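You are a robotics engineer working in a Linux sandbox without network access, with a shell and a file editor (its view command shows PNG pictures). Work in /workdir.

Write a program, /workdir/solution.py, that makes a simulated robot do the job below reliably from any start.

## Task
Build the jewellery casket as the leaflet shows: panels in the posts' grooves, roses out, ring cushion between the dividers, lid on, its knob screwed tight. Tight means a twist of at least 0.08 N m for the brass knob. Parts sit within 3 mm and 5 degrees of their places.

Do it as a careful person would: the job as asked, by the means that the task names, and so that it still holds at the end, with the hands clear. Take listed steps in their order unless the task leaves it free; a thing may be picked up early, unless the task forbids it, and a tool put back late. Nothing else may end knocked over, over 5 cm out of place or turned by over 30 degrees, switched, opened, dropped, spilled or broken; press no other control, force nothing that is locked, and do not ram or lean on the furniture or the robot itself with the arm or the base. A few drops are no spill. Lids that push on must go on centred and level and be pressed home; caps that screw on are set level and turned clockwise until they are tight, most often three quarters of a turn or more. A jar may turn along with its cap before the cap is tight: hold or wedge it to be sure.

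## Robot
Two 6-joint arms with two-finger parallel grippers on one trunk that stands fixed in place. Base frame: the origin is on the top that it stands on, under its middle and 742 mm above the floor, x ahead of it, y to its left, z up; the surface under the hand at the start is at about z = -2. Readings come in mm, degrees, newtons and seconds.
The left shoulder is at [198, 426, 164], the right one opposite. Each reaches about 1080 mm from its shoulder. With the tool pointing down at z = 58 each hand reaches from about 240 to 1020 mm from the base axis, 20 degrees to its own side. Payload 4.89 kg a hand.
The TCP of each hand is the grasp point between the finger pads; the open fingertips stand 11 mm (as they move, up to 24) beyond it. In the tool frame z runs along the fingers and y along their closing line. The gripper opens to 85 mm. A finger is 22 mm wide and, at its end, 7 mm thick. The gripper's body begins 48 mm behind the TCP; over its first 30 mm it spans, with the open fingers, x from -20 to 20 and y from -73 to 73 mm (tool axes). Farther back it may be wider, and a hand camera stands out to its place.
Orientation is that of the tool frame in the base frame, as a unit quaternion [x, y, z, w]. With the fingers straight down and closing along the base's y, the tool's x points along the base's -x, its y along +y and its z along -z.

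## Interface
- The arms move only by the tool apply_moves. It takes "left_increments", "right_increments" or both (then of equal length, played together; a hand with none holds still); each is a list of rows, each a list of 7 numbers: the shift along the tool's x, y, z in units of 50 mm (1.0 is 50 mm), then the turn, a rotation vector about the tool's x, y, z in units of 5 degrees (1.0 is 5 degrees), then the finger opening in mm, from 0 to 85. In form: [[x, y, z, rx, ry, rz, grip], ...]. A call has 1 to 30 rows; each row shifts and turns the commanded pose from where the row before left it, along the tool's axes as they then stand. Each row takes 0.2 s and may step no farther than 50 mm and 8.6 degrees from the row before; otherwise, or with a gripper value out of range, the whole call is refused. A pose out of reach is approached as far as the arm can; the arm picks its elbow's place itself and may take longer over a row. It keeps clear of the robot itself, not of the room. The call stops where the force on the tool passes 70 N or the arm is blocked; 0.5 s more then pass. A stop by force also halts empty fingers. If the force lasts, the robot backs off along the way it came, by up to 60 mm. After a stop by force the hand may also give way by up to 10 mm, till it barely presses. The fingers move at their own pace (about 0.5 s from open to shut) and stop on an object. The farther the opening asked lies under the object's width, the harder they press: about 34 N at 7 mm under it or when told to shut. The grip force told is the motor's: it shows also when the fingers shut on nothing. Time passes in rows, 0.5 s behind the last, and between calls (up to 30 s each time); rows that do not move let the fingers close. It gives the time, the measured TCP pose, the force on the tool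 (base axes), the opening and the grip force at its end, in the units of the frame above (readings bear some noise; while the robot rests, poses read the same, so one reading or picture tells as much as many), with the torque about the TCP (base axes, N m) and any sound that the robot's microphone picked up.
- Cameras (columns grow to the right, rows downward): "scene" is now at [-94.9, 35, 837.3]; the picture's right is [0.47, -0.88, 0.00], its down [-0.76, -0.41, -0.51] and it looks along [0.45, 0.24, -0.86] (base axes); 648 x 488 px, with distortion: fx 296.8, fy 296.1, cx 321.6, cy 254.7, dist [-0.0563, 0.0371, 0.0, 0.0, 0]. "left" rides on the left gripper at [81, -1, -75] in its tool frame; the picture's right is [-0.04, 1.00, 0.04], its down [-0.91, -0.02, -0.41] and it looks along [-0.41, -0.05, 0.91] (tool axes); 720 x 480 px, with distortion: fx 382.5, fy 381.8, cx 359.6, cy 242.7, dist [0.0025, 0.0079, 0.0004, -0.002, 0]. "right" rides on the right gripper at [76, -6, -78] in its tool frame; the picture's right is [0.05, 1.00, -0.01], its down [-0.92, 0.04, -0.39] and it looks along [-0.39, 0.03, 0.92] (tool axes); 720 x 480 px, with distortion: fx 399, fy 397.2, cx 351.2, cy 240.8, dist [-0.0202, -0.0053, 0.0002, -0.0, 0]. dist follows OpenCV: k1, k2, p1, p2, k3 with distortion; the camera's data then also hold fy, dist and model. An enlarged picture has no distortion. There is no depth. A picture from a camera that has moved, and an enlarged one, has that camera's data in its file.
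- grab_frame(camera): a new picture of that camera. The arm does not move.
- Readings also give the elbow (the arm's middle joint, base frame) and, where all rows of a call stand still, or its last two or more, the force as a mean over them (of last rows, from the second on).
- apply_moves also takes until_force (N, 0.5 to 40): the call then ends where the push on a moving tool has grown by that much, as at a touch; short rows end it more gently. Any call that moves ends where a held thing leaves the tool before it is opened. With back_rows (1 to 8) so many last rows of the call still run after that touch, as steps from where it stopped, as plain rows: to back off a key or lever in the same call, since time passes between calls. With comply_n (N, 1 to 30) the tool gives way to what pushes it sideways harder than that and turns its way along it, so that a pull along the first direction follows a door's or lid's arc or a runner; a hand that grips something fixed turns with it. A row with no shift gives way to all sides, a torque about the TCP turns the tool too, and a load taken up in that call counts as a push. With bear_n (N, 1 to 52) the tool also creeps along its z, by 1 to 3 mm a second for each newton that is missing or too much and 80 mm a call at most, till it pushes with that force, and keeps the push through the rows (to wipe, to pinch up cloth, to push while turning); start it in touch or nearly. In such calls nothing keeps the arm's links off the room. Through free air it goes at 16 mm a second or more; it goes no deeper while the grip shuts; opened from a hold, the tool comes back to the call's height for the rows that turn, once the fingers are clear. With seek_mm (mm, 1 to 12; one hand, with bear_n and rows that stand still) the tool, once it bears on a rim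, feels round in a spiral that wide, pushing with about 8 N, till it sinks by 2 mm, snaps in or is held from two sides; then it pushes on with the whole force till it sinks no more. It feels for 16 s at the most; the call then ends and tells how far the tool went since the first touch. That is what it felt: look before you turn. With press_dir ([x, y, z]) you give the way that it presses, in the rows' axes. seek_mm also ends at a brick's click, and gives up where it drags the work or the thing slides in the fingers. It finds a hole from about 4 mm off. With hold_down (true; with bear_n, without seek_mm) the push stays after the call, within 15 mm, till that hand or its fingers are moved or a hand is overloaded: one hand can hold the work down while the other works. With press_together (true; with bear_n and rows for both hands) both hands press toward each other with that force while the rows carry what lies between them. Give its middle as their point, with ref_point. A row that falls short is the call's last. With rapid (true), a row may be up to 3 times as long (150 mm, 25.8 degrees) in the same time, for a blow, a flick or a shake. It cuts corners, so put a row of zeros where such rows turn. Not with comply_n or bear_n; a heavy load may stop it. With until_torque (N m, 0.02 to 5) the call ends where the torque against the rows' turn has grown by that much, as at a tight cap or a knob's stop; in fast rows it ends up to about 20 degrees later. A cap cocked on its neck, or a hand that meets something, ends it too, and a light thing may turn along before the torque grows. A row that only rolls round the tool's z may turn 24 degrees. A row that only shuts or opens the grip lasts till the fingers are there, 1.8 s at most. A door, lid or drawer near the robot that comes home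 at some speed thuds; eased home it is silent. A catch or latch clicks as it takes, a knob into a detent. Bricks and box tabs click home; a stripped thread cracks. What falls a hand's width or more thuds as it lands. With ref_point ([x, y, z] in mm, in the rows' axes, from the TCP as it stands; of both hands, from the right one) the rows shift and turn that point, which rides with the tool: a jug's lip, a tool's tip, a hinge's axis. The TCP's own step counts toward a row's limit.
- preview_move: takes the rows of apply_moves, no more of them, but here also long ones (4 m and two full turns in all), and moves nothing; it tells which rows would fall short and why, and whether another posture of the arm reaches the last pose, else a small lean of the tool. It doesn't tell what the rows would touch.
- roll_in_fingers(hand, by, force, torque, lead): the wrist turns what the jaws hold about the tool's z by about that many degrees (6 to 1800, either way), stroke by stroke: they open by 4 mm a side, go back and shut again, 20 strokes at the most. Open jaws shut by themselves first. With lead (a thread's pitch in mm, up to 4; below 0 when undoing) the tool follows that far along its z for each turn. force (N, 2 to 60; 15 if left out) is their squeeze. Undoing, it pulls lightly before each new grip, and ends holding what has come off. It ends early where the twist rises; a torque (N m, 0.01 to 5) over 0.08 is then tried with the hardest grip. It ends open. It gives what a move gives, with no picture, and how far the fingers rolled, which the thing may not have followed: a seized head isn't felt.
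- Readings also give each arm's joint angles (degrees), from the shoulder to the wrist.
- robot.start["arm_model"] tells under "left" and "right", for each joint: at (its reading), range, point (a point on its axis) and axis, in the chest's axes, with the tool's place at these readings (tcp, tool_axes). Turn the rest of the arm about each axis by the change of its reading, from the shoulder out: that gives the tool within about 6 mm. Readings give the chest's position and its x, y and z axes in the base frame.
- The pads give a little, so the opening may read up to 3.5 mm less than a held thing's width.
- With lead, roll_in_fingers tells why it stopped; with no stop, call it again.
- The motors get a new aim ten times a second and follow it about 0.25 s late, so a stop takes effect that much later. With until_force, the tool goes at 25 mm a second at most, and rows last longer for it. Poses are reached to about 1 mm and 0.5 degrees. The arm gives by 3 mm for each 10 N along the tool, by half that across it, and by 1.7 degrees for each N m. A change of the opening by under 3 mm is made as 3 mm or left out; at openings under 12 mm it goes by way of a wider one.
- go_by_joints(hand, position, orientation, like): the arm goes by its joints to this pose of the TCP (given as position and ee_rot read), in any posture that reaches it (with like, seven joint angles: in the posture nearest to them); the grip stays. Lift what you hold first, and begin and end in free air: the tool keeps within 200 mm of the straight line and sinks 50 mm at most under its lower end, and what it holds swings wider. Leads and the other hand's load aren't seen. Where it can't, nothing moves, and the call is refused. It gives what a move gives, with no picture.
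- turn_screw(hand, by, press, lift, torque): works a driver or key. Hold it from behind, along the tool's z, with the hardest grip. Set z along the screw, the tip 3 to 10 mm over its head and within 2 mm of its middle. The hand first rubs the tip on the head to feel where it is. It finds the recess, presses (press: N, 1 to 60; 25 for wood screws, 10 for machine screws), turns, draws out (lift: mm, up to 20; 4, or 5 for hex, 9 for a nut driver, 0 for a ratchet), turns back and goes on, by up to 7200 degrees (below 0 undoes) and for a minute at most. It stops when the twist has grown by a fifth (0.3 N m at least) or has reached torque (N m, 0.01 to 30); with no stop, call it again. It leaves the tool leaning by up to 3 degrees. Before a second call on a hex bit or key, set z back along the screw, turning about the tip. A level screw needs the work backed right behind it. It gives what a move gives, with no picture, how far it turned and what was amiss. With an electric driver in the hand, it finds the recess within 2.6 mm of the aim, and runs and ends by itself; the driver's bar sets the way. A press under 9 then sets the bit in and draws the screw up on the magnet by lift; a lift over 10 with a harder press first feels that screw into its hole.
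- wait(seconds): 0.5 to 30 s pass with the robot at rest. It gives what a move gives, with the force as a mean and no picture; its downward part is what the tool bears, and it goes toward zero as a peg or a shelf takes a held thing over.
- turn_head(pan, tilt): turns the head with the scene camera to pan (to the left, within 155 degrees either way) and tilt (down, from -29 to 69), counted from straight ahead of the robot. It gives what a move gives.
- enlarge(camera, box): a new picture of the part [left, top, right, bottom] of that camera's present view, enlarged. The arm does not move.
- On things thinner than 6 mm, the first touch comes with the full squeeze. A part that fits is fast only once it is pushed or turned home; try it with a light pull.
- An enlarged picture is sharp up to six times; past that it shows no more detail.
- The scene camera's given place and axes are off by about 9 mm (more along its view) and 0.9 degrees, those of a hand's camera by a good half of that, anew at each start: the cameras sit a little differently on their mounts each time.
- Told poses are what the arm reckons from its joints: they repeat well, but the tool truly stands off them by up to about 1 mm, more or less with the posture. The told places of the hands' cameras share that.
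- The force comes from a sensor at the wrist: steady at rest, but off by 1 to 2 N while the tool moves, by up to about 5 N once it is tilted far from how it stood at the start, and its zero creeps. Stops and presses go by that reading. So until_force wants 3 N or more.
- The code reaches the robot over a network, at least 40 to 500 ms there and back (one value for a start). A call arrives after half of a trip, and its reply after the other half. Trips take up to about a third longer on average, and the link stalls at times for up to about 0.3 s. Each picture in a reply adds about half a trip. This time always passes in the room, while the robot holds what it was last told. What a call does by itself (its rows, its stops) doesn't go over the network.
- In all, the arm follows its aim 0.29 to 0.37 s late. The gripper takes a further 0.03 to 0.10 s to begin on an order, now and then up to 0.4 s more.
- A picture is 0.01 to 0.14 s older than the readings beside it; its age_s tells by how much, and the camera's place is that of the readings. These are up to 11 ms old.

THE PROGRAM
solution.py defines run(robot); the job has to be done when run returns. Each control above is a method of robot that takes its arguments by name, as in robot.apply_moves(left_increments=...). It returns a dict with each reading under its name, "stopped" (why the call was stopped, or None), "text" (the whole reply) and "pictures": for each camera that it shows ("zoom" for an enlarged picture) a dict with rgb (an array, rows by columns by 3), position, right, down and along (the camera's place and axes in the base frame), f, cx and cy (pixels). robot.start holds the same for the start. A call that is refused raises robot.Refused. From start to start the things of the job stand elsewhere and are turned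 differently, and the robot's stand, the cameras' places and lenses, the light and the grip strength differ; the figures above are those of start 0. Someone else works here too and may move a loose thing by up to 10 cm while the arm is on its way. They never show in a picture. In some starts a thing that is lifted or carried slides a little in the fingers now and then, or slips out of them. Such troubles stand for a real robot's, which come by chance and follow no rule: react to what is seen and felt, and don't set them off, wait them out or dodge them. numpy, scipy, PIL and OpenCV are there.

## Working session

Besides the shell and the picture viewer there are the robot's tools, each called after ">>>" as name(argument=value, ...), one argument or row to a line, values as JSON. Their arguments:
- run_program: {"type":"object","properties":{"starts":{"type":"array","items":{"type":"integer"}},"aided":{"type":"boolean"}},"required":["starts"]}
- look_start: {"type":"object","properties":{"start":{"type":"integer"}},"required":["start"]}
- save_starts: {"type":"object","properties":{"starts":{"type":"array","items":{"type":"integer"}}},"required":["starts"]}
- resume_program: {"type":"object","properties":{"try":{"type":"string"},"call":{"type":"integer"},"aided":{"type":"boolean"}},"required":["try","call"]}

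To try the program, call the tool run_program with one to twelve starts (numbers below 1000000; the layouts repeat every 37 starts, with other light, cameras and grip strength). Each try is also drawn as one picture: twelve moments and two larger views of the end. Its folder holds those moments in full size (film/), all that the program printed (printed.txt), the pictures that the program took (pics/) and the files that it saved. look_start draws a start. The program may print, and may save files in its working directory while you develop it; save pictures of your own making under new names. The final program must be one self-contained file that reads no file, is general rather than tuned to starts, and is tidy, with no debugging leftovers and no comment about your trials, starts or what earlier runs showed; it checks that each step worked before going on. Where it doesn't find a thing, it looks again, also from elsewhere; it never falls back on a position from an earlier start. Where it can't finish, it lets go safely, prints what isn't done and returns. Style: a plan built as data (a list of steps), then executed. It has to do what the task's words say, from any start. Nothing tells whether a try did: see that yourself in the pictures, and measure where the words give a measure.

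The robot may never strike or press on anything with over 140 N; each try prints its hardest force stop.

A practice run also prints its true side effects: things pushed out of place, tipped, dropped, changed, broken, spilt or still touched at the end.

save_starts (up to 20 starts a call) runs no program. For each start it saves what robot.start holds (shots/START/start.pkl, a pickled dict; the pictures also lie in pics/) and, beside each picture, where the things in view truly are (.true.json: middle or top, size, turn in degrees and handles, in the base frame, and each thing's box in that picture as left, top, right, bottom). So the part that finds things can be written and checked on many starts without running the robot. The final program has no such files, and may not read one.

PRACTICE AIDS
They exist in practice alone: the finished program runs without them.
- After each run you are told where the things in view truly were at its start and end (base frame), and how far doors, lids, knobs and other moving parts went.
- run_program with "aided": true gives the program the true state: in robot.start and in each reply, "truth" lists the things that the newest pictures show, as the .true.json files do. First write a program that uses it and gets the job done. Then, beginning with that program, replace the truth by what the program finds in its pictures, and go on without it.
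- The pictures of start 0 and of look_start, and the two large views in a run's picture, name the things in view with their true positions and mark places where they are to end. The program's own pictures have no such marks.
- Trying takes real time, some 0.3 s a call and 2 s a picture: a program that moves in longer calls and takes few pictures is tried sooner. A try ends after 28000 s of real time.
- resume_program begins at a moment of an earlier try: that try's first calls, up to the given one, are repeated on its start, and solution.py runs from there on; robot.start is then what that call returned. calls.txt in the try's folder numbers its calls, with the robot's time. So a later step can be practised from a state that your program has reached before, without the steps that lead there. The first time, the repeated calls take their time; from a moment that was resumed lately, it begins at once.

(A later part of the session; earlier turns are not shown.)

```bash
cd /workdir && cat src/70_builder.py
```

```text
# ---------------------------------------------------------------------------- the work

CALIBRATION_VIEWS = (    # yaw, pitch and roll of the tool, distance, and the aim point on the lid
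    (0, 0, 0, 290, 0, 0), (0, 12, 0, 300, -115, 0), (0, 12, 0, 300, 90, -50), (0, 0, 0, 190, 0, 0),
    (0, 24, 0, 230, 0, 0), (0, -15, 0, 240, 0, 0), (0, 10, 22, 235, 0, 0), (0, 10, -22, 235, 0, 0),
    (-60, 0, 0, 225, 0, 0), (-120, 0, 0, 250, 0, 0), (60, 0, 0, 225, 0, 0), (120, 0, 0, 250, 0, 0))
SURVEY_VIEWS = (    # places over the board from which the camera looks straight down
    [(220, y) for y in (60, -40, -130)] + [(80, y) for y in (-130, -40, 60)]
    + [(-80, y) for y in (60, -40, -150)] + [(-225, y) for y in range(-160, 91, 50)])
PECKS = 14
LEVEL = (2, 2, 0.05, 0.02, 0.02, 0.5)    # slack of the plinth
SEATED = (2, 2, 0.05, 0.1, 0.1, 3)       # slack of a part in its seat


class Builder:
    """Does the plan's steps with the left arm."""

    def __init__(self, robot):
        self.robot = robot
        self.arm = Arm(robot, "left")
        self.bench = None
        self.held = None    # the part in the fingers
        self.hold = None    # its pose in the tool's frame
        self.grasp = None   # how it was taken

    # -- moving about

    def way_to(self, goal):
        """A path up, across and down to the goal, as low as is safe; None if there is none."""
        arm, bench = self.arm, self.bench
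        points = hand_points(round(max(arm.opening, arm.asked)))
        if self.held:
            points = np.vstack([points, self.held.at(self.hold).hull().skin(8)])
        obstacles = [part.hull() for part in bench.parts(self.held)] + bench.fittings + bench.surroundings if bench else []
        step, twist = (20.0, 4.0) if self.held else (40.0, 8.0)
        for height in max(arm.aim[2, 3], goal[2, 3]) + np.arange(0, 200, 15):
            start, end = (raised(pose, height - pose[2, 3]) for pose in (arm.aim, goal))
            if all(clearance(carry(pose, points), obstacles) > 9 for pose in [start] + arm.arc(start, end, 14.0, 7.0)):
                path = line(arm.aim, start, step) + arm.arc(start, end, step, twist) + line(end, goal, step)
                if arm.can_follow(path):
                    return path
        return None

    def travel(self, goal):
        if not (path := self.way_to(goal)):
            raise Trouble("the hand finds no free way")
        self.arm.fly(path)

    def look_at(self, point, yaw, distance, pitch=0.0, roll=0.0):
        """A picture of the point from about this side and distance."""
        arm = self.arm
        tool = pointing_down((0, 0, 0), yaw) @ turn(Y, pitch) @ turn(X, roll)
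        outward = unit(np.cross(Z, point - arm.shoulder))
        obstacles = self.bench.boxes() + self.bench.surroundings if self.bench else []
        for farther, lean, swing in itertools.product((0, 50, 100), (0, 10, 20), (0, 25, -25)):
            leaning = turn(outward, lean) @ turn(Z, swing) @ tool
            pose = shift(*point - carry(leaning @ arm.lens.mount, Z * (distance + farther))) @ leaning
            free = arm.reaches(pose) and clearance(carry(pose, hand_points(round(arm.asked))), obstacles) > 12
            if free and (path := self.way_to(pose)):
                arm.fly(path)
                return arm.look()
        raise Trouble("the camera cannot be brought there")

    def close_up(self, view, part):
        return self.arm.zoom(view, part.hull().grown(3.0).corners())

    # -- getting to know the bench

    def park_right_arm(self):
        arm = Arm(self.robot, "right")
        above = raised(arm.pose, 420 - arm.pose[2, 3])
        rest = arm.neutral(arm.shoulder + (400, 0, 256), -Z)
        arm.fly(line(arm.aim, above, 40.0) + arm.arc(above, rest, 40.0, 8.0))

    def find_board(self):
        """Looks down from high above the spot that the head faces, then from round about it."""
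        arm, head = self.arm, self.robot.start["pictures"]["scene"]
        gaze = np.array(head["position"]) - np.multiply(head["along"], head["position"][2] / head["along"][2])
        self.bench, arm.asked = None, 0.0
        for x, y, yaw in ((30, 30, 135), (30, 30, 180), (0, -80, 100), (130, 130, 135), (150, -100, 160)):
            view = self.look_at(gaze + (x, y, 0), yaw, 560, pitch=24)
            chart = Chart(shift(*view.eye[:2], BOARD_THICKNESS / 2), (900, 900), 3.0)
            plinth = Part("plinth", shape_of("plinth", 0.97), find_plinth(chart, [view], 0.97))
            if plinth.pose is None:
                continue
            chart = Chart(plinth.pose, (820, 420), 3.0)
            lid = find_lid(chart, [view], 0.97, known=plinth.boxes())
            if lid is not None:
                if carry(inverse(plinth.pose), lid[:3, 3])[0] < 0:
                    plinth.pose = plinth.pose @ turn(Z, 180)
                self.bench = Bench(plinth, plinth.pose)
                self.bench.loose = [self.bench.part("lid", lid)]
                log("board", P(plinth.pose), P(lid))  #DEV
                return
        raise Trouble("the plinth and the lid are not to be seen")

    def calibrate_camera(self):
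        """Finds the camera's true place on the hand, and the kit's size, from the lid's inlay."""
        bench, (lid,) = self.bench, self.bench.loose
        front, sightings = heading(-bench.board[:3, 1]), []
        for yaw, pitch, roll, distance, x, y in CALIBRATION_VIEWS:
            view = self.look_at(lid.top + bench.board[:3, :2] @ (x, y), front + yaw, distance, pitch, roll)
            if sighting := sight_inlay(lid, view):
                sightings.append(sighting)
        if len(sightings) < len(CALIBRATION_VIEWS) - 2:
            raise Trouble("the lid's inlay was lost from view")
        correction, pose, scale, errors = calibrate(lid, sightings)
        log("calibration", six_of(correction), P(pose), scale, errors)  #DEV
        if errors.max() > 1.0:
            raise Trouble("the pictures of the lid do not agree")
        self.arm.lens.correction = correction
        foot = raised(bench.board, pose[2, 3] - LID_REST * scale - bench.board[2, 3])
        views = [self.look_at(carry(foot, (0, 0, DECK)), front + yaw, 250, 10) for yaw in (70, 0, -70)]
        plinth = Part("plinth", shape_of("plinth", scale), find_plinth(Chart(foot, (420, 360)), views, scale))
        if plinth.pose is None:
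            raise Trouble("the plinth was lost from view")
        fit = fit_edges(plinth, views, (), (4, 4, 6, 0.02, 0.02, 3), (3.0, 1.5, 0.8, 0.4))
        log("plinth", P(fit.pose), fit.score, fit.worst, fit.pose[2, 3] - foot[2, 3])  #DEV
        if fit.worst < 0.4:
            raise Trouble("the plinth cannot be measured")
        self.bench = Bench(plinth.at(fit.pose), fit.pose)

    def survey(self):
        """Looks the whole board over for the parts that are not in place yet."""
        bench, self.arm.asked = self.bench, 0.0
        front = heading(-bench.board[:3, 1])
        views = [self.look_at(carry(bench.board, (x, y, 0)), front, 280, 24) for x, y in SURVEY_VIEWS]
        chart = Chart(bench.middle @ shift(y=-15), 2 * bench.half + (70, 50))
        bench.loose = []
        if bench.free_seats("lid") and (pose := find_lid(Chart(raised(bench.middle, LID_REST), (760, 400), 2.0), views, bench.scale, known=bench.plinth.boxes())) is not None:
            fit = fit_edges(bench.part("lid", pose), views, (), ANY_WAY, (4.0, 2.0, 1.0, 0.5))
            log("lid", P(fit.pose), fit.score)  #DEV
            if fit.score > 0.42:
                bench.loose.append(bench.part("lid", fit.pose))
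        for kind in ("cushion", "post", "long panel", "short panel", "divider", "knob"):
            if count := len(bench.free_seats(kind)):
                known = [box for part in bench.parts() for box in part.boxes()]
                bench.loose += find_standing(chart, views, bench.part(kind), count, known)
        for part in bench.loose:
            if part.kind in PANELS and rose_side(part, views, bench.boxes(part)) < 0:
                part.pose = part.pose @ turn(Z, 180)
        log("survey", [part.kind for part in bench.loose])  #DEV

    def measure(self, part, views, slack, windows=(2.5, 1.2, 0.6, 0.3), least=0.35):
        """The part's pose by these views."""
        fit = fit_edges(part, views, self.bench.boxes(part), slack, windows)
        log("measure", part.kind, "%.2f %.2f" % (fit.score, fit.worst), six_of(inverse(part.pose) @ fit.pose), P(fit.pose))  #DEV
        if fit.worst < least:
            raise Trouble(f"the {part.kind} is not where it was thought to be")
        return fit.pose

    # -- taking and leaving

    def pick(self, move):
        arm, part, grasp = self.arm, move.part, move.grasp
        arm.asked = 60.0
        tool = part.pose @ grasp.pose
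        yaw = heading(tool[:3, 0]) + (90 if arm.roll(tool) > 0 else -90)
        views = [self.close_up(self.look_at(part.middle, yaw, 200), part)]
        self.travel(raised(tool, 60))
        views.append(self.close_up(arm.look(), part))
        standing = part.tilt < 1.5 and abs(part.pose[2, 3] - self.bench.board[2, 3]) < 2
        if standing:
            part.pose = frame([*part.pose[:2, 3], self.bench.board[2, 3]], Z, part.pose[:3, 0])
        part.pose = self.measure(part, views, (4, 4, 0.1, 0.1, 0.1, 8) if standing else ANY_WAY)
        tool = part.pose @ grasp.pose
        arm.asked = grasp.opening
        arm.glide(raised(tool, 40), 10.0)
        arm.settle(raised(tool, 32), lambda pose: length((pose - tool)[:2, 3]) / 0.7)
        if arm.feel(tool, 4.0, 2.5) and arm.pose[2, 3] > tool[2, 3] + 1.5:
            raise Trouble(f"the fingers met something above the {part.kind}")
        arm.grip(grasp.width - 9)
        log("gripped", arm.opening, arm.force, six_of(inverse(tool) @ arm.pose))  #DEV
        if not grasp.width - 5.0 < arm.opening < grasp.width + 1.5 or arm.opening < 2:
            raise Trouble(f"the fingers did not close on the {part.kind}")
        squared = six_of(inverse(arm.pose) @ tool) * (1, 0, 1, 0, 1, 0)
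        self.held, self.hold, self.grasp = part, motion(squared) @ inverse(grasp.pose), grasp
        self.lift()
        self.check_hold()

    def lift(self):
        """Draws the held part up; if it is wedged askew in its holder, it is turned straight first."""
        arm, bench, part = self.arm, self.bench, self.held
        holds = bench.holds[part.hull().distance(bench.holds) < 0.5]
        askew = wrapped(4 * (heading(bench.board[:3, 0]) - heading(part.pose[:3, 0]))) / 4
        pivot = holds.mean(0) if len(holds) else part.middle
        start = twisted(arm.pose, pivot, askew if len(holds) and 1.5 < abs(askew) < 15 else 0)
        for wiggle in (0, 3, -3, 6, -6):
            pose = twisted(start, pivot, wiggle)
            if apart(pose, arm.pose)[1] > 1:
                arm.feel(pose, 8.0, 3.0)
            if not arm.feel(raised(pose, 16), 5.0, 2.0):
                return
        self.let_go()
        raise Trouble(f"the {part.kind} is stuck")

    def check_hold(self):
        """Measures how the part lies in the fingers."""
        part, view = self.held, self.arm.look()
        part.pose = trued(view.tool @ self.hold)
        slack = (1.5, 0.3, 0.05, 0.03, 0.05, 0.03) if part.kind in BOARDS else (1, 1, 0.2, 0.4, 0.4, 0.5)
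        views = [view if part.kind == "lid" else self.close_up(view, part)]
        loose = fit_edges(part, views, (), ANY_WAY, (4, 2, 1, 0.5, 0.3))  #DEV
        part.pose = self.measure(part, views, slack, (1.5, 0.8, 0.4, 0.3), 0.5 if part.kind in BOARDS + ("post",) else 0.2)
        self.hold = trued(inverse(view.tool) @ part.pose)
        log("hold", six_of(self.hold @ self.grasp.pose), "loose %.2f" % loose.score, six_of(inverse(view.tool) @ loose.pose @ self.grasp.pose))  #DEV

    def set_down(self, goal):
        arm = self.arm
        self.travel(raised(goal @ inverse(self.hold), 25))
        self.check_hold()
        tool = goal @ inverse(self.hold)
        if not arm.feel(raised(tool, 6), 4.0, 2.5) and not arm.feel(raised(tool, -8), 5.0, 0.8):
            raise Trouble(f"nothing bears the {self.held.kind}")
        self.held.pose = goal
        self.let_go()

    def let_go(self):
        arm = self.arm
        arm.grip(max(arm.opening + 9, 13))
        log("opened", arm.opening, arm.force)  #DEV
        self.held = None
        arm.rise(45, 8.0)

    # -- putting in

    def sight_seat(self, move):
        """Measures the seat's guides with the hand turned as it will be with the part."""
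        arm, bench, part = self.arm, self.bench, move.part
        guides = list(dict.fromkeys(guide for _, _, guide, _ in bench.contacts(move)))
        views = {guide: [] for guide in guides}
        tool = raised(move.goal @ move.grasp.pose, 110 if part.kind == "lid" else JOINTS[part.kind].above)
        arm.asked = WIDE_OPEN
        for back in (0, 70):
            self.travel(shift(*-back * unit(tool[:2, 0])) @ tool)
            view = arm.look()
            for guide in guides:
                if guide is bench.plinth:
                    views[guide] += [view, self.close_up(view, part.at(move.goal))]
                else:
                    views[guide].append(self.close_up(view, guide) if guide.kind == "post" else view)
        if bench.plinth in guides:
            bench.move_casket(self.measure(bench.plinth, views.pop(bench.plinth), LEVEL, (1.5, 0.8, 0.4), 0.25))
        for guide, some in views.items():
            guide.pose = self.measure(guide, some, SEATED, (1.5, 0.8, 0.4, 0.3), 0.25)
        move.goal = bench.fitting_pose(move)

    def aim_part(self, pose):
        """Brings the held part to rest closely over the spot of this pose."""
        part = self.held
        corners = np.c_[SQUARE * part.size[:2] / 2, np.zeros(4)]
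        tolerance = np.maximum(0.55 * np.array(JOINTS[part.kind].play), 0.25)

        def miss(tool):
            return np.abs((carry(inverse(pose) @ tool @ self.hold, corners) - corners)[:, :2] / tolerance).max()

        self.arm.settle(pose @ inverse(self.hold), miss)

    def enter(self, goal):
        """Pecks at the seat's mouth till the part's foot is in; gives the goal as it was felt."""
        arm, part = self.arm, self.held
        joint, span = JOINTS[part.kind], part.size[0]
        entry = joint.entry * self.bench.scale
        ends = {"long panel": (1, -1), "short panel": (1, -1), "divider": (1,)}.get(part.kind, (0,))
        mouths = [Mouth(joint.play) for _ in ends]
        for _ in range(PECKS):
            first, last = mouths[0].best(), mouths[-1].best()
            felt = goal @ shift(*(first + last) / 2) @ turn(Z, np.degrees((first - last)[1] / span))
            tipped = raised(felt, entry) @ turn(Y, np.degrees(joint.lead / span))
            self.aim_part(raised(tipped, joint.lead / 2 + 2.5))
            unloaded = arm.force[2]
            deep = raised(tipped, ends[-1] * joint.lead / 2 - 3.2) @ inverse(self.hold)
            stopped = arm.feel(deep, joint.touch, 0.4)
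            if not stopped and arm.force[2] - unloaded > 1.8 and joint.lead:
                raise Trouble(f"the {part.kind} has turned in the fingers")
            feet = carry(inverse(raised(goal, entry)) @ arm.pose @ self.hold, np.outer(ends, X) * span / 2)
            log("PECK", first, last, stopped, *feet)  #DEV
            for mouth, foot in zip(mouths, feet):
                entered = foot[2] < -2.0 or not stopped or part.kind == "knob"
                mouth.learn(foot[:2], entered)
                if not entered:
                    break
            else:
                return felt
            arm.feel(raised(tipped, joint.lead / 2 + 2.5) @ inverse(self.hold), 10.0, 2.5)
        raise Trouble(f"the {part.kind} does not find its seat")

    def sink(self, pose, step):
        """Lowers the held part to this pose, past slight catches."""
        for force in (3.0, 3.5, 4.5, 6.0):
            if not self.arm.feel(pose @ inverse(self.hold), force, step):
                return
        raise Trouble(f"the {self.held.kind} jams on its way down")

    def insert(self, move):
        arm, part = self.arm, move.part
        joint = JOINTS[part.kind]
        entry = joint.entry * self.bench.scale
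        self.travel(raised(move.goal @ inverse(self.hold), joint.above))
        self.check_hold()
        if joint.above > entry + 30:
            self.aim_part(raised(move.goal, joint.above - 12))
            self.sink(raised(move.goal, entry + 8), 1.5)
        goal = part.pose = self.enter(move.goal)
        if part.kind == "knob":
            return
        if part.kind == "cushion":
            return self.sink(raised(goal, 9.5), 1.2)
        if part.kind in PANELS:
            self.sink(raised(goal, entry - 14), 1.0)
        if entry > 10:
            self.sink(raised(goal, 4), 2.0)
        for force in (5.0, 7.0, 9.0):
            arm.feel(raised(goal, -4) @ inverse(self.hold), force, 0.8)
            left = (arm.pose @ self.hold - goal)[2, 3]
            log("home? left %.2f" % left, arm.opening)  #DEV
            if left < 2.0:
                return
        raise Trouble(f"the {part.kind} does not go home")

    def press_home(self, part, force):
        """Presses on the middle of the part with the shut fingers."""
        arm = self.arm
        arm.grip(0)
        tool = frame(part.top + Z * tip_reach(0), -Z, arm.pose[:3, 0])
        arm.glide(raised(tool, 16), 10.0)
        arm.feel(raised(tool, -3), force, 1.0)
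        log("pressed, left %.2f" % (arm.pose - tool)[2, 3])  #DEV
        arm.rise(45, 8.0)

    def screw(self):
        arm = self.arm
        for _ in range(3):
            reply = self.robot.roll_in_fingers(hand="left", by=900, torque=0.12, lead=1.0)
            arm.read(reply)
            arm.aim = arm.pose
            log("ROLL", reply["text"])  #DEV
            if reply["stopped"]:
                break

    def inspect(self, move):
        """Measures the part where it has been left, and books it as in place if it is."""
        bench, part = self.bench, move.part
        self.arm.asked = WIDE_OPEN
        yaw = heading(self.arm.pose[:3, 0])
        views = [self.close_up(self.look_at(part.middle, yaw, 210, 5, roll), part) for roll in (20, -20)]
        part.pose = self.measure(part, views, (3, 3, 0.3, 2, 1, 4), least=0.3)
        right = bench.place_in(move.seat, part.pose)
        log("INSPECT", part.kind, six_of(inverse(right) @ part.pose))  #DEV
        angle = part.tilt if part.kind == "knob" else apart(right, part.pose)[1]
        if length(part.at(right).middle - part.middle) > 2.6 or angle > 4:
            raise Trouble(f"the {part.kind} does not sit right")
        move.seat.part = part
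        bench.loose.remove(part)

    def install(self, kind):
        """Fills all the seats of this kind."""
        bench = self.bench
        while bench.free_seats(kind):
            checkpoint(self, kind)  #DEV
            parts = [part for part in bench.loose if part.kind == kind]
            if not parts:
                raise Trouble(f"no {kind} is to be seen")
            move = bench.plan(self.arm, parts)
            log("MOVE", kind, P(move.part.pose), "pitch", move.grasp.pitch, "cost %.1f" % move.cost, P(move.goal), bool(move.seat))  #DEV
            if not move.seat:
                self.pick(move)
                self.set_down(move.goal)
                continue
            self.sight_seat(move)
            self.pick(move)
            self.insert(move)
            if kind == "knob":
                self.screw()
            self.let_go()
            if kind == "cushion":
                self.press_home(move.part, 4.0)
            self.inspect(move)

    def free_hand(self):
        """Puts down what the hand still holds, and lifts the hand clear."""
        arm, bench = self.arm, self.bench
        if self.held:
            arm.grip(arm.asked)
        if self.held and arm.opening > max(self.grasp.width - 5, 2):
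            stuck = arm.feel(raised(arm.pose, JOINTS[self.held.kind].above), 6.0, 2.5)
            self.held.pose = arm.pose @ self.hold
            if not stuck and (move := best_of(arm, bench.moves_aside(arm, self.held, [self.grasp]))):
                return self.set_down(move.goal)
        self.let_go()

    def withdraw(self):
        self.arm.rise(120, 25.0)


PLAN = [
    ("park the right arm", Builder.park_right_arm),
    ("find the work board", Builder.find_board),
    ("calibrate the hand camera", Builder.calibrate_camera),
    ("find the parts", Builder.survey),
    ("stand the posts in the plinth", Builder.install, "post"),
    ("slide the long panels into the grooves, roses out", Builder.install, "long panel"),
    ("slide the short panels into the grooves, roses out", Builder.install, "short panel"),
    ("stand the dividers in the lining", Builder.install, "divider"),
    ("lay the ring cushion between the dividers", Builder.install, "cushion"),
    ("put the lid on", Builder.install, "lid"),
    ("screw the knob tight", Builder.install, "knob"),
    ("take the hand clear", Builder.withdraw),
]


def run(robot):
    robot = Recorder(robot)  #DEV
    builder = Builder(robot)
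    for number, (name, action, *arguments) in enumerate(PLAN):
        if skipped(builder, number, name): continue  #DEV
        for attempt in range(3):
            try:
                if attempt:
                    builder.free_hand()
                    builder.survey()
                action(builder, *arguments)
                break
            except (Trouble, robot.Refused) as trouble:
                log("TROUBLE", trouble)  #DEV
                print(f"{name}: {trouble}")
        else:
            builder.free_hand()
            print("Not done:", "; ".join(step[0] for step in PLAN[number:]))
            return
    print("The casket is built.")
```

```bash
cd /workdir && cat src/30_vision.py src/40_finding.py
```

```text
# ---------------------------------------------------------------------------- pictures

class View:
    """A hand camera's picture, with the hand's pose and opening at that moment."""

    def __init__(self, picture, lens, opening):
        self.lens, self.opening = lens, opening
        self.rgb = np.asarray(picture["rgb"])
        self.size = np.array(self.rgb.shape[1::-1])
        self.told = frame(picture["position"], picture["along"], picture["right"])
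        self.focal = np.array([picture["f"], picture.get("fy") or picture["f"]], float)
        self.centre = np.array([picture["cx"], picture["cy"]], float)
        self.dist = np.array(picture.get("dist", np.zeros(5)), float)
        self.matrix = np.array([[self.focal[0], 0, self.centre[0]],
                                [0, self.focal[1], self.centre[1]], [0, 0, 1]])

    @property
    def pose(self):
        return self.told @ self.lens.correction

    @property
    def eye(self):
        return self.pose[:3, 3]

    @property
    def tool(self):
        return self.told @ inverse(self.lens.mount)

    def fingers(self):
        return [box.moved(self.tool) for box in finger_boxes(self.opening)]

    def project(self, points, pose=None):
        local = carry(inverse(self.pose if pose is None else pose), points)
        depth = np.maximum(local[..., 2], 1.0)
        x, y = np.clip(local[..., 0] / depth, -9, 9), np.clip(local[..., 1] / depth, -9, 9)
        k1, k2, p1, p2, k3 = self.dist
        r2 = np.minimum(x * x + y * y, 2.2)
        gain = 1 + r2 * (k1 + r2 * (k2 + r2 * k3))
        bent = [x * gain + 2 * p1 * x * y + p2 * (r2 + 2 * x * x),
                y * gain + 2 * p2 * x * y + p1 * (r2 + 2 * y * y)]
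        return np.stack(bent, -1) * self.focal + self.centre

    def on_level(self, pixels, z):
        """Where the rays through these pixels meet the level plane at z."""
        pixels = np.asarray(pixels, float).reshape(-1, 1, 2)
        flat = cv2.undistortPoints(pixels, self.matrix, self.dist)[:, 0]
        rays = np.c_[flat, np.ones(len(flat))] @ self.pose[:3, :3].T
        return self.eye + rays * (z - self.eye[2]) / rays[:, 2:]

    def frames(self, points, border=4):
        pixels = self.project(points)
        return ((pixels > border) & (pixels < self.size - 1 - border)).all(-1)

    def shows(self, points, boxes=()):
        """Which points are in the picture and hidden neither by the fingers nor by the boxes."""
        seen, eye = self.frames(points), self.eye
        for box in [finger.grown(np.array([1.0, 0.3, 1.0])) for finger in self.fingers()] + list(boxes):
            if seen.any():
                seen[seen] = ~box.hides(eye, points[seen])
        return seen

    def colours(self, points):
        """The picture's colours at an array of points."""
        pixels = self.project(points).astype(np.float32)
        rows = pixels.reshape(len(pixels), -1, 2)
        found = cv2.remap(self.rgb, rows, None, cv2.INTER_LINEAR, borderMode=cv2.BORDER_REPLICATE)
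        return found.reshape(*pixels.shape[:-1], 3).astype(np.float32)

    def covered(self, boxes):
        """The mask of the pixels that these boxes cover."""
        mask = np.zeros(self.rgb.shape[:2], np.uint8)
        for box in boxes:
            cv2.fillConvexPoly(mask, cv2.convexHull(np.round(self.project(box.corners())).astype(np.int32)), 1)
        return mask > 0

    @cached_property
    def tones(self):
        """The picture's tones, counted from those of the blue work board."""
        tones = tones_of(cv2.GaussianBlur(self.rgb.astype(np.float32), (0, 0), 0.8))
        some = tones[::4, ::4].reshape(-1, 3)
        bluest = np.argsort(some[:, 1] - some[:, 2])[len(some) // 40:len(some) // 14]
        return tones - np.median(some[bluest], 0)


def tones_of(rgb):
    """Brightness, redness and blueness, as logarithms: shade changes only the first."""
    red, green, blue = np.moveaxis(np.log(rgb + 10.0), -1, 0)
    return np.stack([(red + green + blue) / 3, red - green, blue - green], -1)


@dataclass
class Lens:
    """Where a hand camera is told to sit on the tool, and how it truly stands off that."""
    mount: np.ndarray
    correction: np.ndarray


# ---------------------------------------------------------------------------- edge fitting

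def outline(part, view, others):
    """The part's edge points that the view shows, with the direction along and across each."""
    edges, rotation = part.shape.edges, part.pose[:3, :3].T
    points = carry(part.pose, edges[:, :3])
    along, face, other, outward = (edges[:, i:i + 3] @ rotation for i in (3, 6, 9, 12))
    radius, change = edges[:, 15:16], edges[:, 16]
    sight = unit(view.eye - points)
    across = unit(np.cross(along, sight))
    front, other_front = dot(face, sight) > 0, dot(other, sight) > 0
    crease = (front & other_front)[:, None]
    across *= np.where(dot(across, np.where(crease, outward, face + other)) < 0, -1, 1)[:, None]
    keep = (front | other_front) & (np.abs(dot(along, sight)) < 0.97)
    keep &= ~crease[:, 0] | (radius[:, 0] < 0.9)
    blockers = [box.grown(-0.1) for box in part.boxes()] + list(others)
    keep[keep] = view.shows((points + 0.5 * sight)[keep], blockers)
    points = points + radius * (np.where(crease, unit(face + other), across) - face - other)
    return points[keep], along[keep], across[keep], change[keep]


class Profiles:
    """How sharply one picture changes on short lines across a part's expected edges."""

    def __init__(self, part, view, others, reach):
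        self.points, along, self.across, change = outline(part, view, others)
        self.count = len(self.points)
        if not self.count:
            return
        self.pixel = np.median((self.points - view.eye) @ view.pose[:3, 2]) / view.focal[0]
        self.step = max(self.pixel / 2, 0.06)
        steps = int(np.ceil(reach / self.step)) + 6
        self.offsets = np.arange(-steps, steps + 1) * self.step
        lines = self.points[:, None] + self.across[:, None] * self.offsets[:, None]
        spread = np.linspace(-1, 1, 5)[:, None] * max(0.7, 1.5 * self.pixel)
        tones = tones_of(view.colours(lines[:, :, None] + along[:, None, None] * spread).mean(2))
        slope = ndimage.gaussian_filter1d(tones, 1.5, axis=1, order=1) * 6
        self.strength = np.select([change[:, None] == DARKER, change[:, None] == PALER],
                                  [-slope[..., 0], -slope[..., 0] - 1.5 * slope[..., 2]],
                                  length(slope * (1.0, 1.6, 1.0)))

    def peaks(self, expected, window):
        """The offset and strength of the best edge near the expected offset on each line."""
        s = self.strength
        crest = (s[:, 1:-1] >= s[:, :-2]) & (s[:, 1:-1] > s[:, 2:]) & (s[:, 1:-1] > 0.06)
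        nearness = np.exp(-0.5 * ((self.offsets[1:-1] - expected[:, None]) / max(window, self.pixel)) ** 2)
        best = (crest * np.minimum(s[:, 1:-1], 0.7) * nearness).argmax(1)
        rows = np.arange(self.count)
        before, peak, after = s[rows, best], s[rows, best + 1], s[rows, best + 2]
        between = np.clip((before - after) / (2 * (before - 2 * peak + after) - 1e-9), -0.5, 0.5)
        return self.offsets[best + 1] + between * self.step, peak * crest[rows, best]

    def expected(self, change):
        return dot(carry(change, self.points) - self.points, self.across)

    def agreement(self, change):
        """For each line, how clear an edge lies just where the moved part would have it: 0 to 1."""
        expected = self.expected(change)
        found, strength = self.peaks(expected, 0.4)
        miss = (found - expected) / max(0.3, 0.7 * self.pixel)
        return np.clip(strength / 0.2, 0, 1) * np.exp(-0.5 * miss ** 2)


@dataclass
class Fit:
    pose: np.ndarray
    score: float      # the share of the expected edges that the pictures bear out
    worst: float      # that share in the poorest picture


def fit_edges(part, views, others, slack, windows=(1.5, 0.8, 0.4), anchor=None):
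    """Moves the part's pose till its edges lie on those in the views.

    slack tells how far the pose may be off the anchor, as six_of does, about the part's middle."""
    to_middle = shift(z=part.size[2] / 2)
    anchor = (part.pose if anchor is None else anchor) @ to_middle
    stiffness = np.diag(1 / np.square(slack))
    lines, change = [], np.eye(4)
    for window in windows:
        part = part.at(change @ part.pose)
        lines = [Profiles(part, view, others, 2 * window) for view in views]
        lines = [line for line in lines if line.count]
        if not lines:
            return Fit(part.pose, 0.0, 0.0)
        start = middle = part.pose @ to_middle
        change = np.eye(4)
        for narrowing in (1.0, 1.0, 0.7, 0.5, 0.4):
            normal, pull = stiffness.copy(), -stiffness @ six_of(inverse(anchor) @ middle)
            for line in lines:
                expected = line.expected(change)
                found, strength = line.peaks(expected, window * max(narrowing, 0.7))
                noise = np.hypot(0.1, 0.4 * line.pixel)
                miss = found - expected
                weight = np.clip(strength / 0.4, 0, 1) ** 2 / (4 * noise ** 2)
                weight /= (1 + (miss / max(window * narrowing, 2 * noise)) ** 2) ** 2
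                across = line.across @ middle[:3, :3]
                rows = np.c_[across, np.radians(np.cross(carry(inverse(start), line.points), across))]
                normal += rows.T @ (rows * weight[:, None])
                pull += rows.T @ (miss * weight)
            middle = middle @ motion(np.linalg.solve(normal, pull))
            change = middle @ inverse(start)
    agreements = [line.agreement(change) for line in lines]
    score = np.concatenate(agreements).mean()
    return Fit(trued(change @ part.pose), score, min([score] + [each.mean() for each in agreements if len(each) > 20]))
# ---------------------------------------------------------------------------- finding things

UPRIGHT = (4, 4, 1.5, 0.3, 0.3, 8)    # slack of a part that stands on the board
ANY_WAY = (4, 4, 4, 8, 8, 8)


def ramp(values, low, high):
    return np.clip((values - low) / (high - low), 0, 1)


def reddish(view):
    return ramp(view.tones[..., 1], 0.14, 0.34)


def deep_red(view):
    return ramp(view.tones[..., 1], 0.28, 0.44)


def pink(view):
    return deep_red(view) * ramp(view.tones[..., 2], -0.22, -0.1)


def brassy(view):
    return ramp(view.tones[..., 1], 0.08, 0.18) * ramp(view.tones[..., 2], -0.42, -0.58)


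class Chart:
    """A level grid onto which pictures are laid, so that what lies at its height comes out sharp."""

    def __init__(self, pose, size, cell=1.0):
        self.cell = cell
        self.cells = tuple(int(side / cell) for side in size)
        self.pose = pose @ shift(-size[0] / 2, -size[1] / 2)

    def lay(self, view, image, z):
        """Lays an image that is rid of distortion onto the grid at height z."""
        plane = (inverse(view.pose) @ self.pose @ shift(z=z))[:3, [0, 1, 3]] * (self.cell, self.cell, 1)
        return cv2.warpPerspective(image, view.matrix @ plane, self.cells,
                                   flags=cv2.INTER_LINEAR | cv2.WARP_INVERSE_MAP)

    def cut(self, views, colour, z, known=()):
        """How much of a colour the views agree on at height z, leaving out the known boxes."""
        total = 0
        for view in views:
            free = 1.0 - view.covered([box.grown(1.0) for box in view.fingers() + list(known)])
            image = np.dstack([colour(view) * free, free]).astype(np.float32)
            total = total + self.lay(view, cv2.undistort(image, view.matrix, view.dist), z)
        return total[..., 0] / np.maximum(total[..., 1], min(len(views), 1.5))

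    def spot(self, column, row, yaw=0.0):
        return self.pose @ shift(column * self.cell, row * self.cell) @ turn(Z, yaw)

    def matches(self, field, size, border, yaws, most=8):
        """The best places of a rectangle that is high in the field, with a low border."""
        radius = int((length(np.divide(size, 2) + border) + 1) / self.cell)
        x, y = np.meshgrid(*[np.arange(-radius, radius + 1) * self.cell] * 2)
        best, best_yaw = np.full(field.shape, -9.0), np.zeros(field.shape)
        for yaw in yaws:
            c, s = turn(Z, yaw)[:2, 0]
            outside = np.maximum(np.abs(c * x + s * y) - size[0] / 2, np.abs(c * y - s * x) - size[1] / 2)
            inner = ramp(outside, self.cell / 2, -self.cell / 2)
            ring = ramp(outside - border, self.cell / 2, -self.cell / 2) - inner
            kernel = (inner / inner.sum() - ring / ring.sum()).astype(np.float32)
            score = cv2.filter2D(field, -1, kernel, borderType=cv2.BORDER_CONSTANT)
            best_yaw[score > best] = yaw
            best = np.maximum(best, score)
        found = []
        for _ in range(most):
            row, column = np.unravel_index(best.argmax(), best.shape)
            found.append((best[row, column], self.spot(column, row, best_yaw[row, column])))
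            cv2.circle(best, (int(column), int(row)), int(12 / self.cell), -9.0, -1)
        return found


def find_lid(chart, views, scale, yaws=range(0, 180, 3), known=()):
    """The lid's pose, by its pale inlay in red wood, or None. The chart lies at the lid's foot."""
    field = chart.cut(views, deep_red, SIZE["lid"][2] * scale, known)
    score, pose = chart.matches(-field, np.multiply(INLAY, scale), 9, yaws, 1)[0]
    log("lid match", score)  #DEV
    return pose if score > 0.4 else None


def find_plinth(chart, views, scale):
    """The plinth's pose, by its pink lining, or None. The chart lies at the plinth's foot."""
    field = chart.cut(views, pink, SIZE["plinth"][2] * scale)
    size = np.multiply((PAD_EDGES[2], PAD_HALF_WIDTH), 2 * scale)
    score, pose = chart.matches(field, size, 15, range(-90, 90, 2), 1)[0]
    log("plinth match", score)  #DEV
    return pose if score > 0.45 else None


def top_colour(part, views, colour):
    """How much of the colour the views show on the part's top, in its poorest fifth."""
    size = part.size
    long_side = (X, Y)[int(size[1] > size[0])] * size * (0.5 if part.kind in ("post", "knob") else 0.95)
    points = carry(part.pose, np.linspace(-0.5, 0.5, 25)[:, None] * long_side + Z * (size[2] - 0.5))
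    total, count = np.zeros(25), np.zeros(25)
    for view in views:
        seen = view.shows(points)
        columns, rows = np.round(view.project(points[seen])).astype(int).T
        total[seen] += colour(view)[rows, columns]
        count += seen
    return (total / np.maximum(count, 1)).reshape(5, 5).mean(1).min()


def rose_side(part, views, others):
    """Above zero if the panel's +y face is the pale one with the roses, and not the pink lining."""
    size, paleness = part.size, []
    x, z = np.meshgrid(np.linspace(-0.42, 0.42, 24) * size[0], np.linspace(0.1, 0.9, 9) * size[2])
    for side in (1, -1):
        points = carry(part.pose, np.c_[x.ravel(), np.full(x.size, side * (size[1] / 2 + 0.2)), z.ravel()])
        pale = []
        for view in views:
            facing = unit(view.eye - points) @ part.pose[:3, 1] * side > 0.2
            columns, rows = np.round(view.project(points[facing & view.shows(points, others)])).astype(int).T
            tones = view.tones[rows, columns]
            pale += list(tones @ (0.3, -1.0, -1.0))
        paleness.append(np.percentile(pale, 60) if len(pale) > 10 else -0.15)
    log("rose", np.round(paleness, 2))  #DEV
    return paleness[0] - paleness[1]


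def fit_any_turn(part, views, others, slack, windows=(2.0, 1.0, 0.5)):
    """Like fit_edges, but tries a post's grooves on all four sides."""
    fit = fit_edges(part, views, others, slack, windows)
    if part.kind != "post":
        return fit
    turned = [part.at(fit.pose @ turn(Z, yaw)) for yaw in (0, 90, 180, 270)]
    fits = [fit_edges(each, views, others, slack, windows[-2:]) for each in turned]
    log("grooves", [round(fit.score, 2) for fit in fits])  #DEV
    return max(fits, key=lambda fit: fit.score)


def find_standing(chart, views, model, count, known):
    """Up to count parts like the model that stand upright on the chart."""
    kind, size = model.kind, model.size
    colour = brassy if kind == "knob" else reddish
    yaws = {"post": range(0, 90, 6), "knob": [0]}.get(kind, range(0, 180, 2))
    field = chart.cut(views, colour, size[2] - (3.5 if kind in ("cushion", "knob") else 1.0), known)
    found = []
    for score, pose in chart.matches(field, size[:2] * (0.85 if kind == "knob" else 1), 4, yaws, count + 4):
        part = model.at(pose)
        if score < 0.15 or len(found) == count:
            break
        if any(other.hull().distance(part.middle) < 6 for other in found):
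            continue
        others = list(known) + [box for other in found for box in other.boxes()]
        fit = fit_any_turn(part, views, others, UPRIGHT)
        part.pose = fit.pose
        cover = top_colour(part, views, colour)
        log("standing", kind, "match %.2f fit %.2f cover %.2f" % (score, fit.score, cover), P(part.pose))  #DEV
        if fit.score > 0.42 and cover > 0.75:
            found.append(part)
    return found


class Leftovers:
    """What the views show of the kit beyond the known boxes: parts that lie or lean."""

    def __init__(self, views, known):
        self.views, self.evidence = views, []
        for view in views:
            redness = view.tones[..., 1]
            evidence = ramp(redness, 0.1, 0.2) - ramp(redness, 0.12, 0.05)
            evidence[view.covered([box.grown(0.8) for box in view.fingers() + list(known)])] = 0
            self.evidence.append(np.cumsum(np.pad(evidence, ((0, 0), (1, 0))), axis=1))

    def under(self, box):
        """The evidence that the box covers, in square mm a view: red counts for it, blue against."""
        total, corners = [], box.corners()
        for view, sums in zip(self.views, self.evidence):
            pixels = view.project(corners)
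            if (pixels < 0).any() or (pixels > view.size - 1).any():
                continue
            ring = cv2.convexHull(pixels.astype(np.float32))[:, 0]
            runs = np.roll(ring, -1, 0) - ring
            along = ring[:, None] + runs[:, None] * ((np.arange(24, dtype=np.float32) + 0.5) / 24)[:, None]
            area = cv2.remap(sums, along + np.float32([0.5, 0]), None, cv2.INTER_LINEAR).mean(1) @ runs[:, 1]
            total.append(area * ((box.pose[:3, 3] - view.eye) @ view.pose[:3, 2] / view.focal[0]) ** 2)
        return np.mean(total) if total else 0.0


# ---------------------------------------------------------------------------- calibration

def sight_inlay(lid, view):
    """The view, points of the inlay's rim on the unscaled lid, their pixels and the rim's normals
    there; None if the view does not show the inlay near where the lid is thought to be."""
    chart = Chart(lid.pose, (300, 200), 1.5)
    field = -chart.cut([view], deep_red, lid.size[2])
    trials = [(*chart.matches(field, np.multiply(INLAY, scale), 6, range(-8, 9, 2), 1)[0], scale)
              for scale in lid.shape.scale * np.arange(0.85, 1.16, 0.03)]
    _, pose, scale = max(trials, key=lambda trial: trial[0])
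    seen = Part("lid", shape_of("lid", scale), raised(pose, lid.size[2] - SIZE["lid"][2] * scale))
    seen.shape.edges = seen.shape.edges[seen.shape.edges[:, 16] == DARKER]
    fit = fit_edges(seen, [view], (), (8, 8, 12, 4, 4, 4), (3.0, 1.5, 0.8))
    log("inlay", scale, fit.score, P(fit.pose))  #DEV
    if fit.score < 0.75:
        return None
    lines = Profiles(seen.at(fit.pose), view, (), 1.0)
    offsets, strength = lines.peaks(np.zeros(lines.count), 0.5)
    clear = (strength > 0.2) & (np.abs(offsets) < max(0.5, lines.pixel))
    points, across = lines.points[clear], lines.across[clear]
    return (view, carry(inverse(fit.pose), points) / scale,
            view.project(points + across * offsets[clear, None]),
            unit(view.project(points + across) - view.project(points)))


def calibrate(lid, sightings):
    """The camera's correction, the lid's pose and the kit's scale that best explain the
    sightings (view, points, pixels, normals), and each view's error in pixels."""
    def misses(x):
        pose = lid.pose @ motion(x[6:12])
        return [dot(view.project(carry(pose, points * x[12]), view.told @ motion(x[:6])) - pixels, normals)
                for view, points, pixels, normals in sightings]

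    def residuals(x):
        return np.concatenate(misses(x) + [x[:3] / 6, x[3:6] / 0.6])

    x = least_squares(residuals, np.r_[np.zeros(12), lid.shape.scale], loss="soft_l1", x_scale="jac").x
    errors = np.array([np.sqrt(np.mean(miss ** 2)) for miss in misses(x)])
    return motion(x[:6]), lid.pose @ motion(x[6:12]), x[12], errors
```

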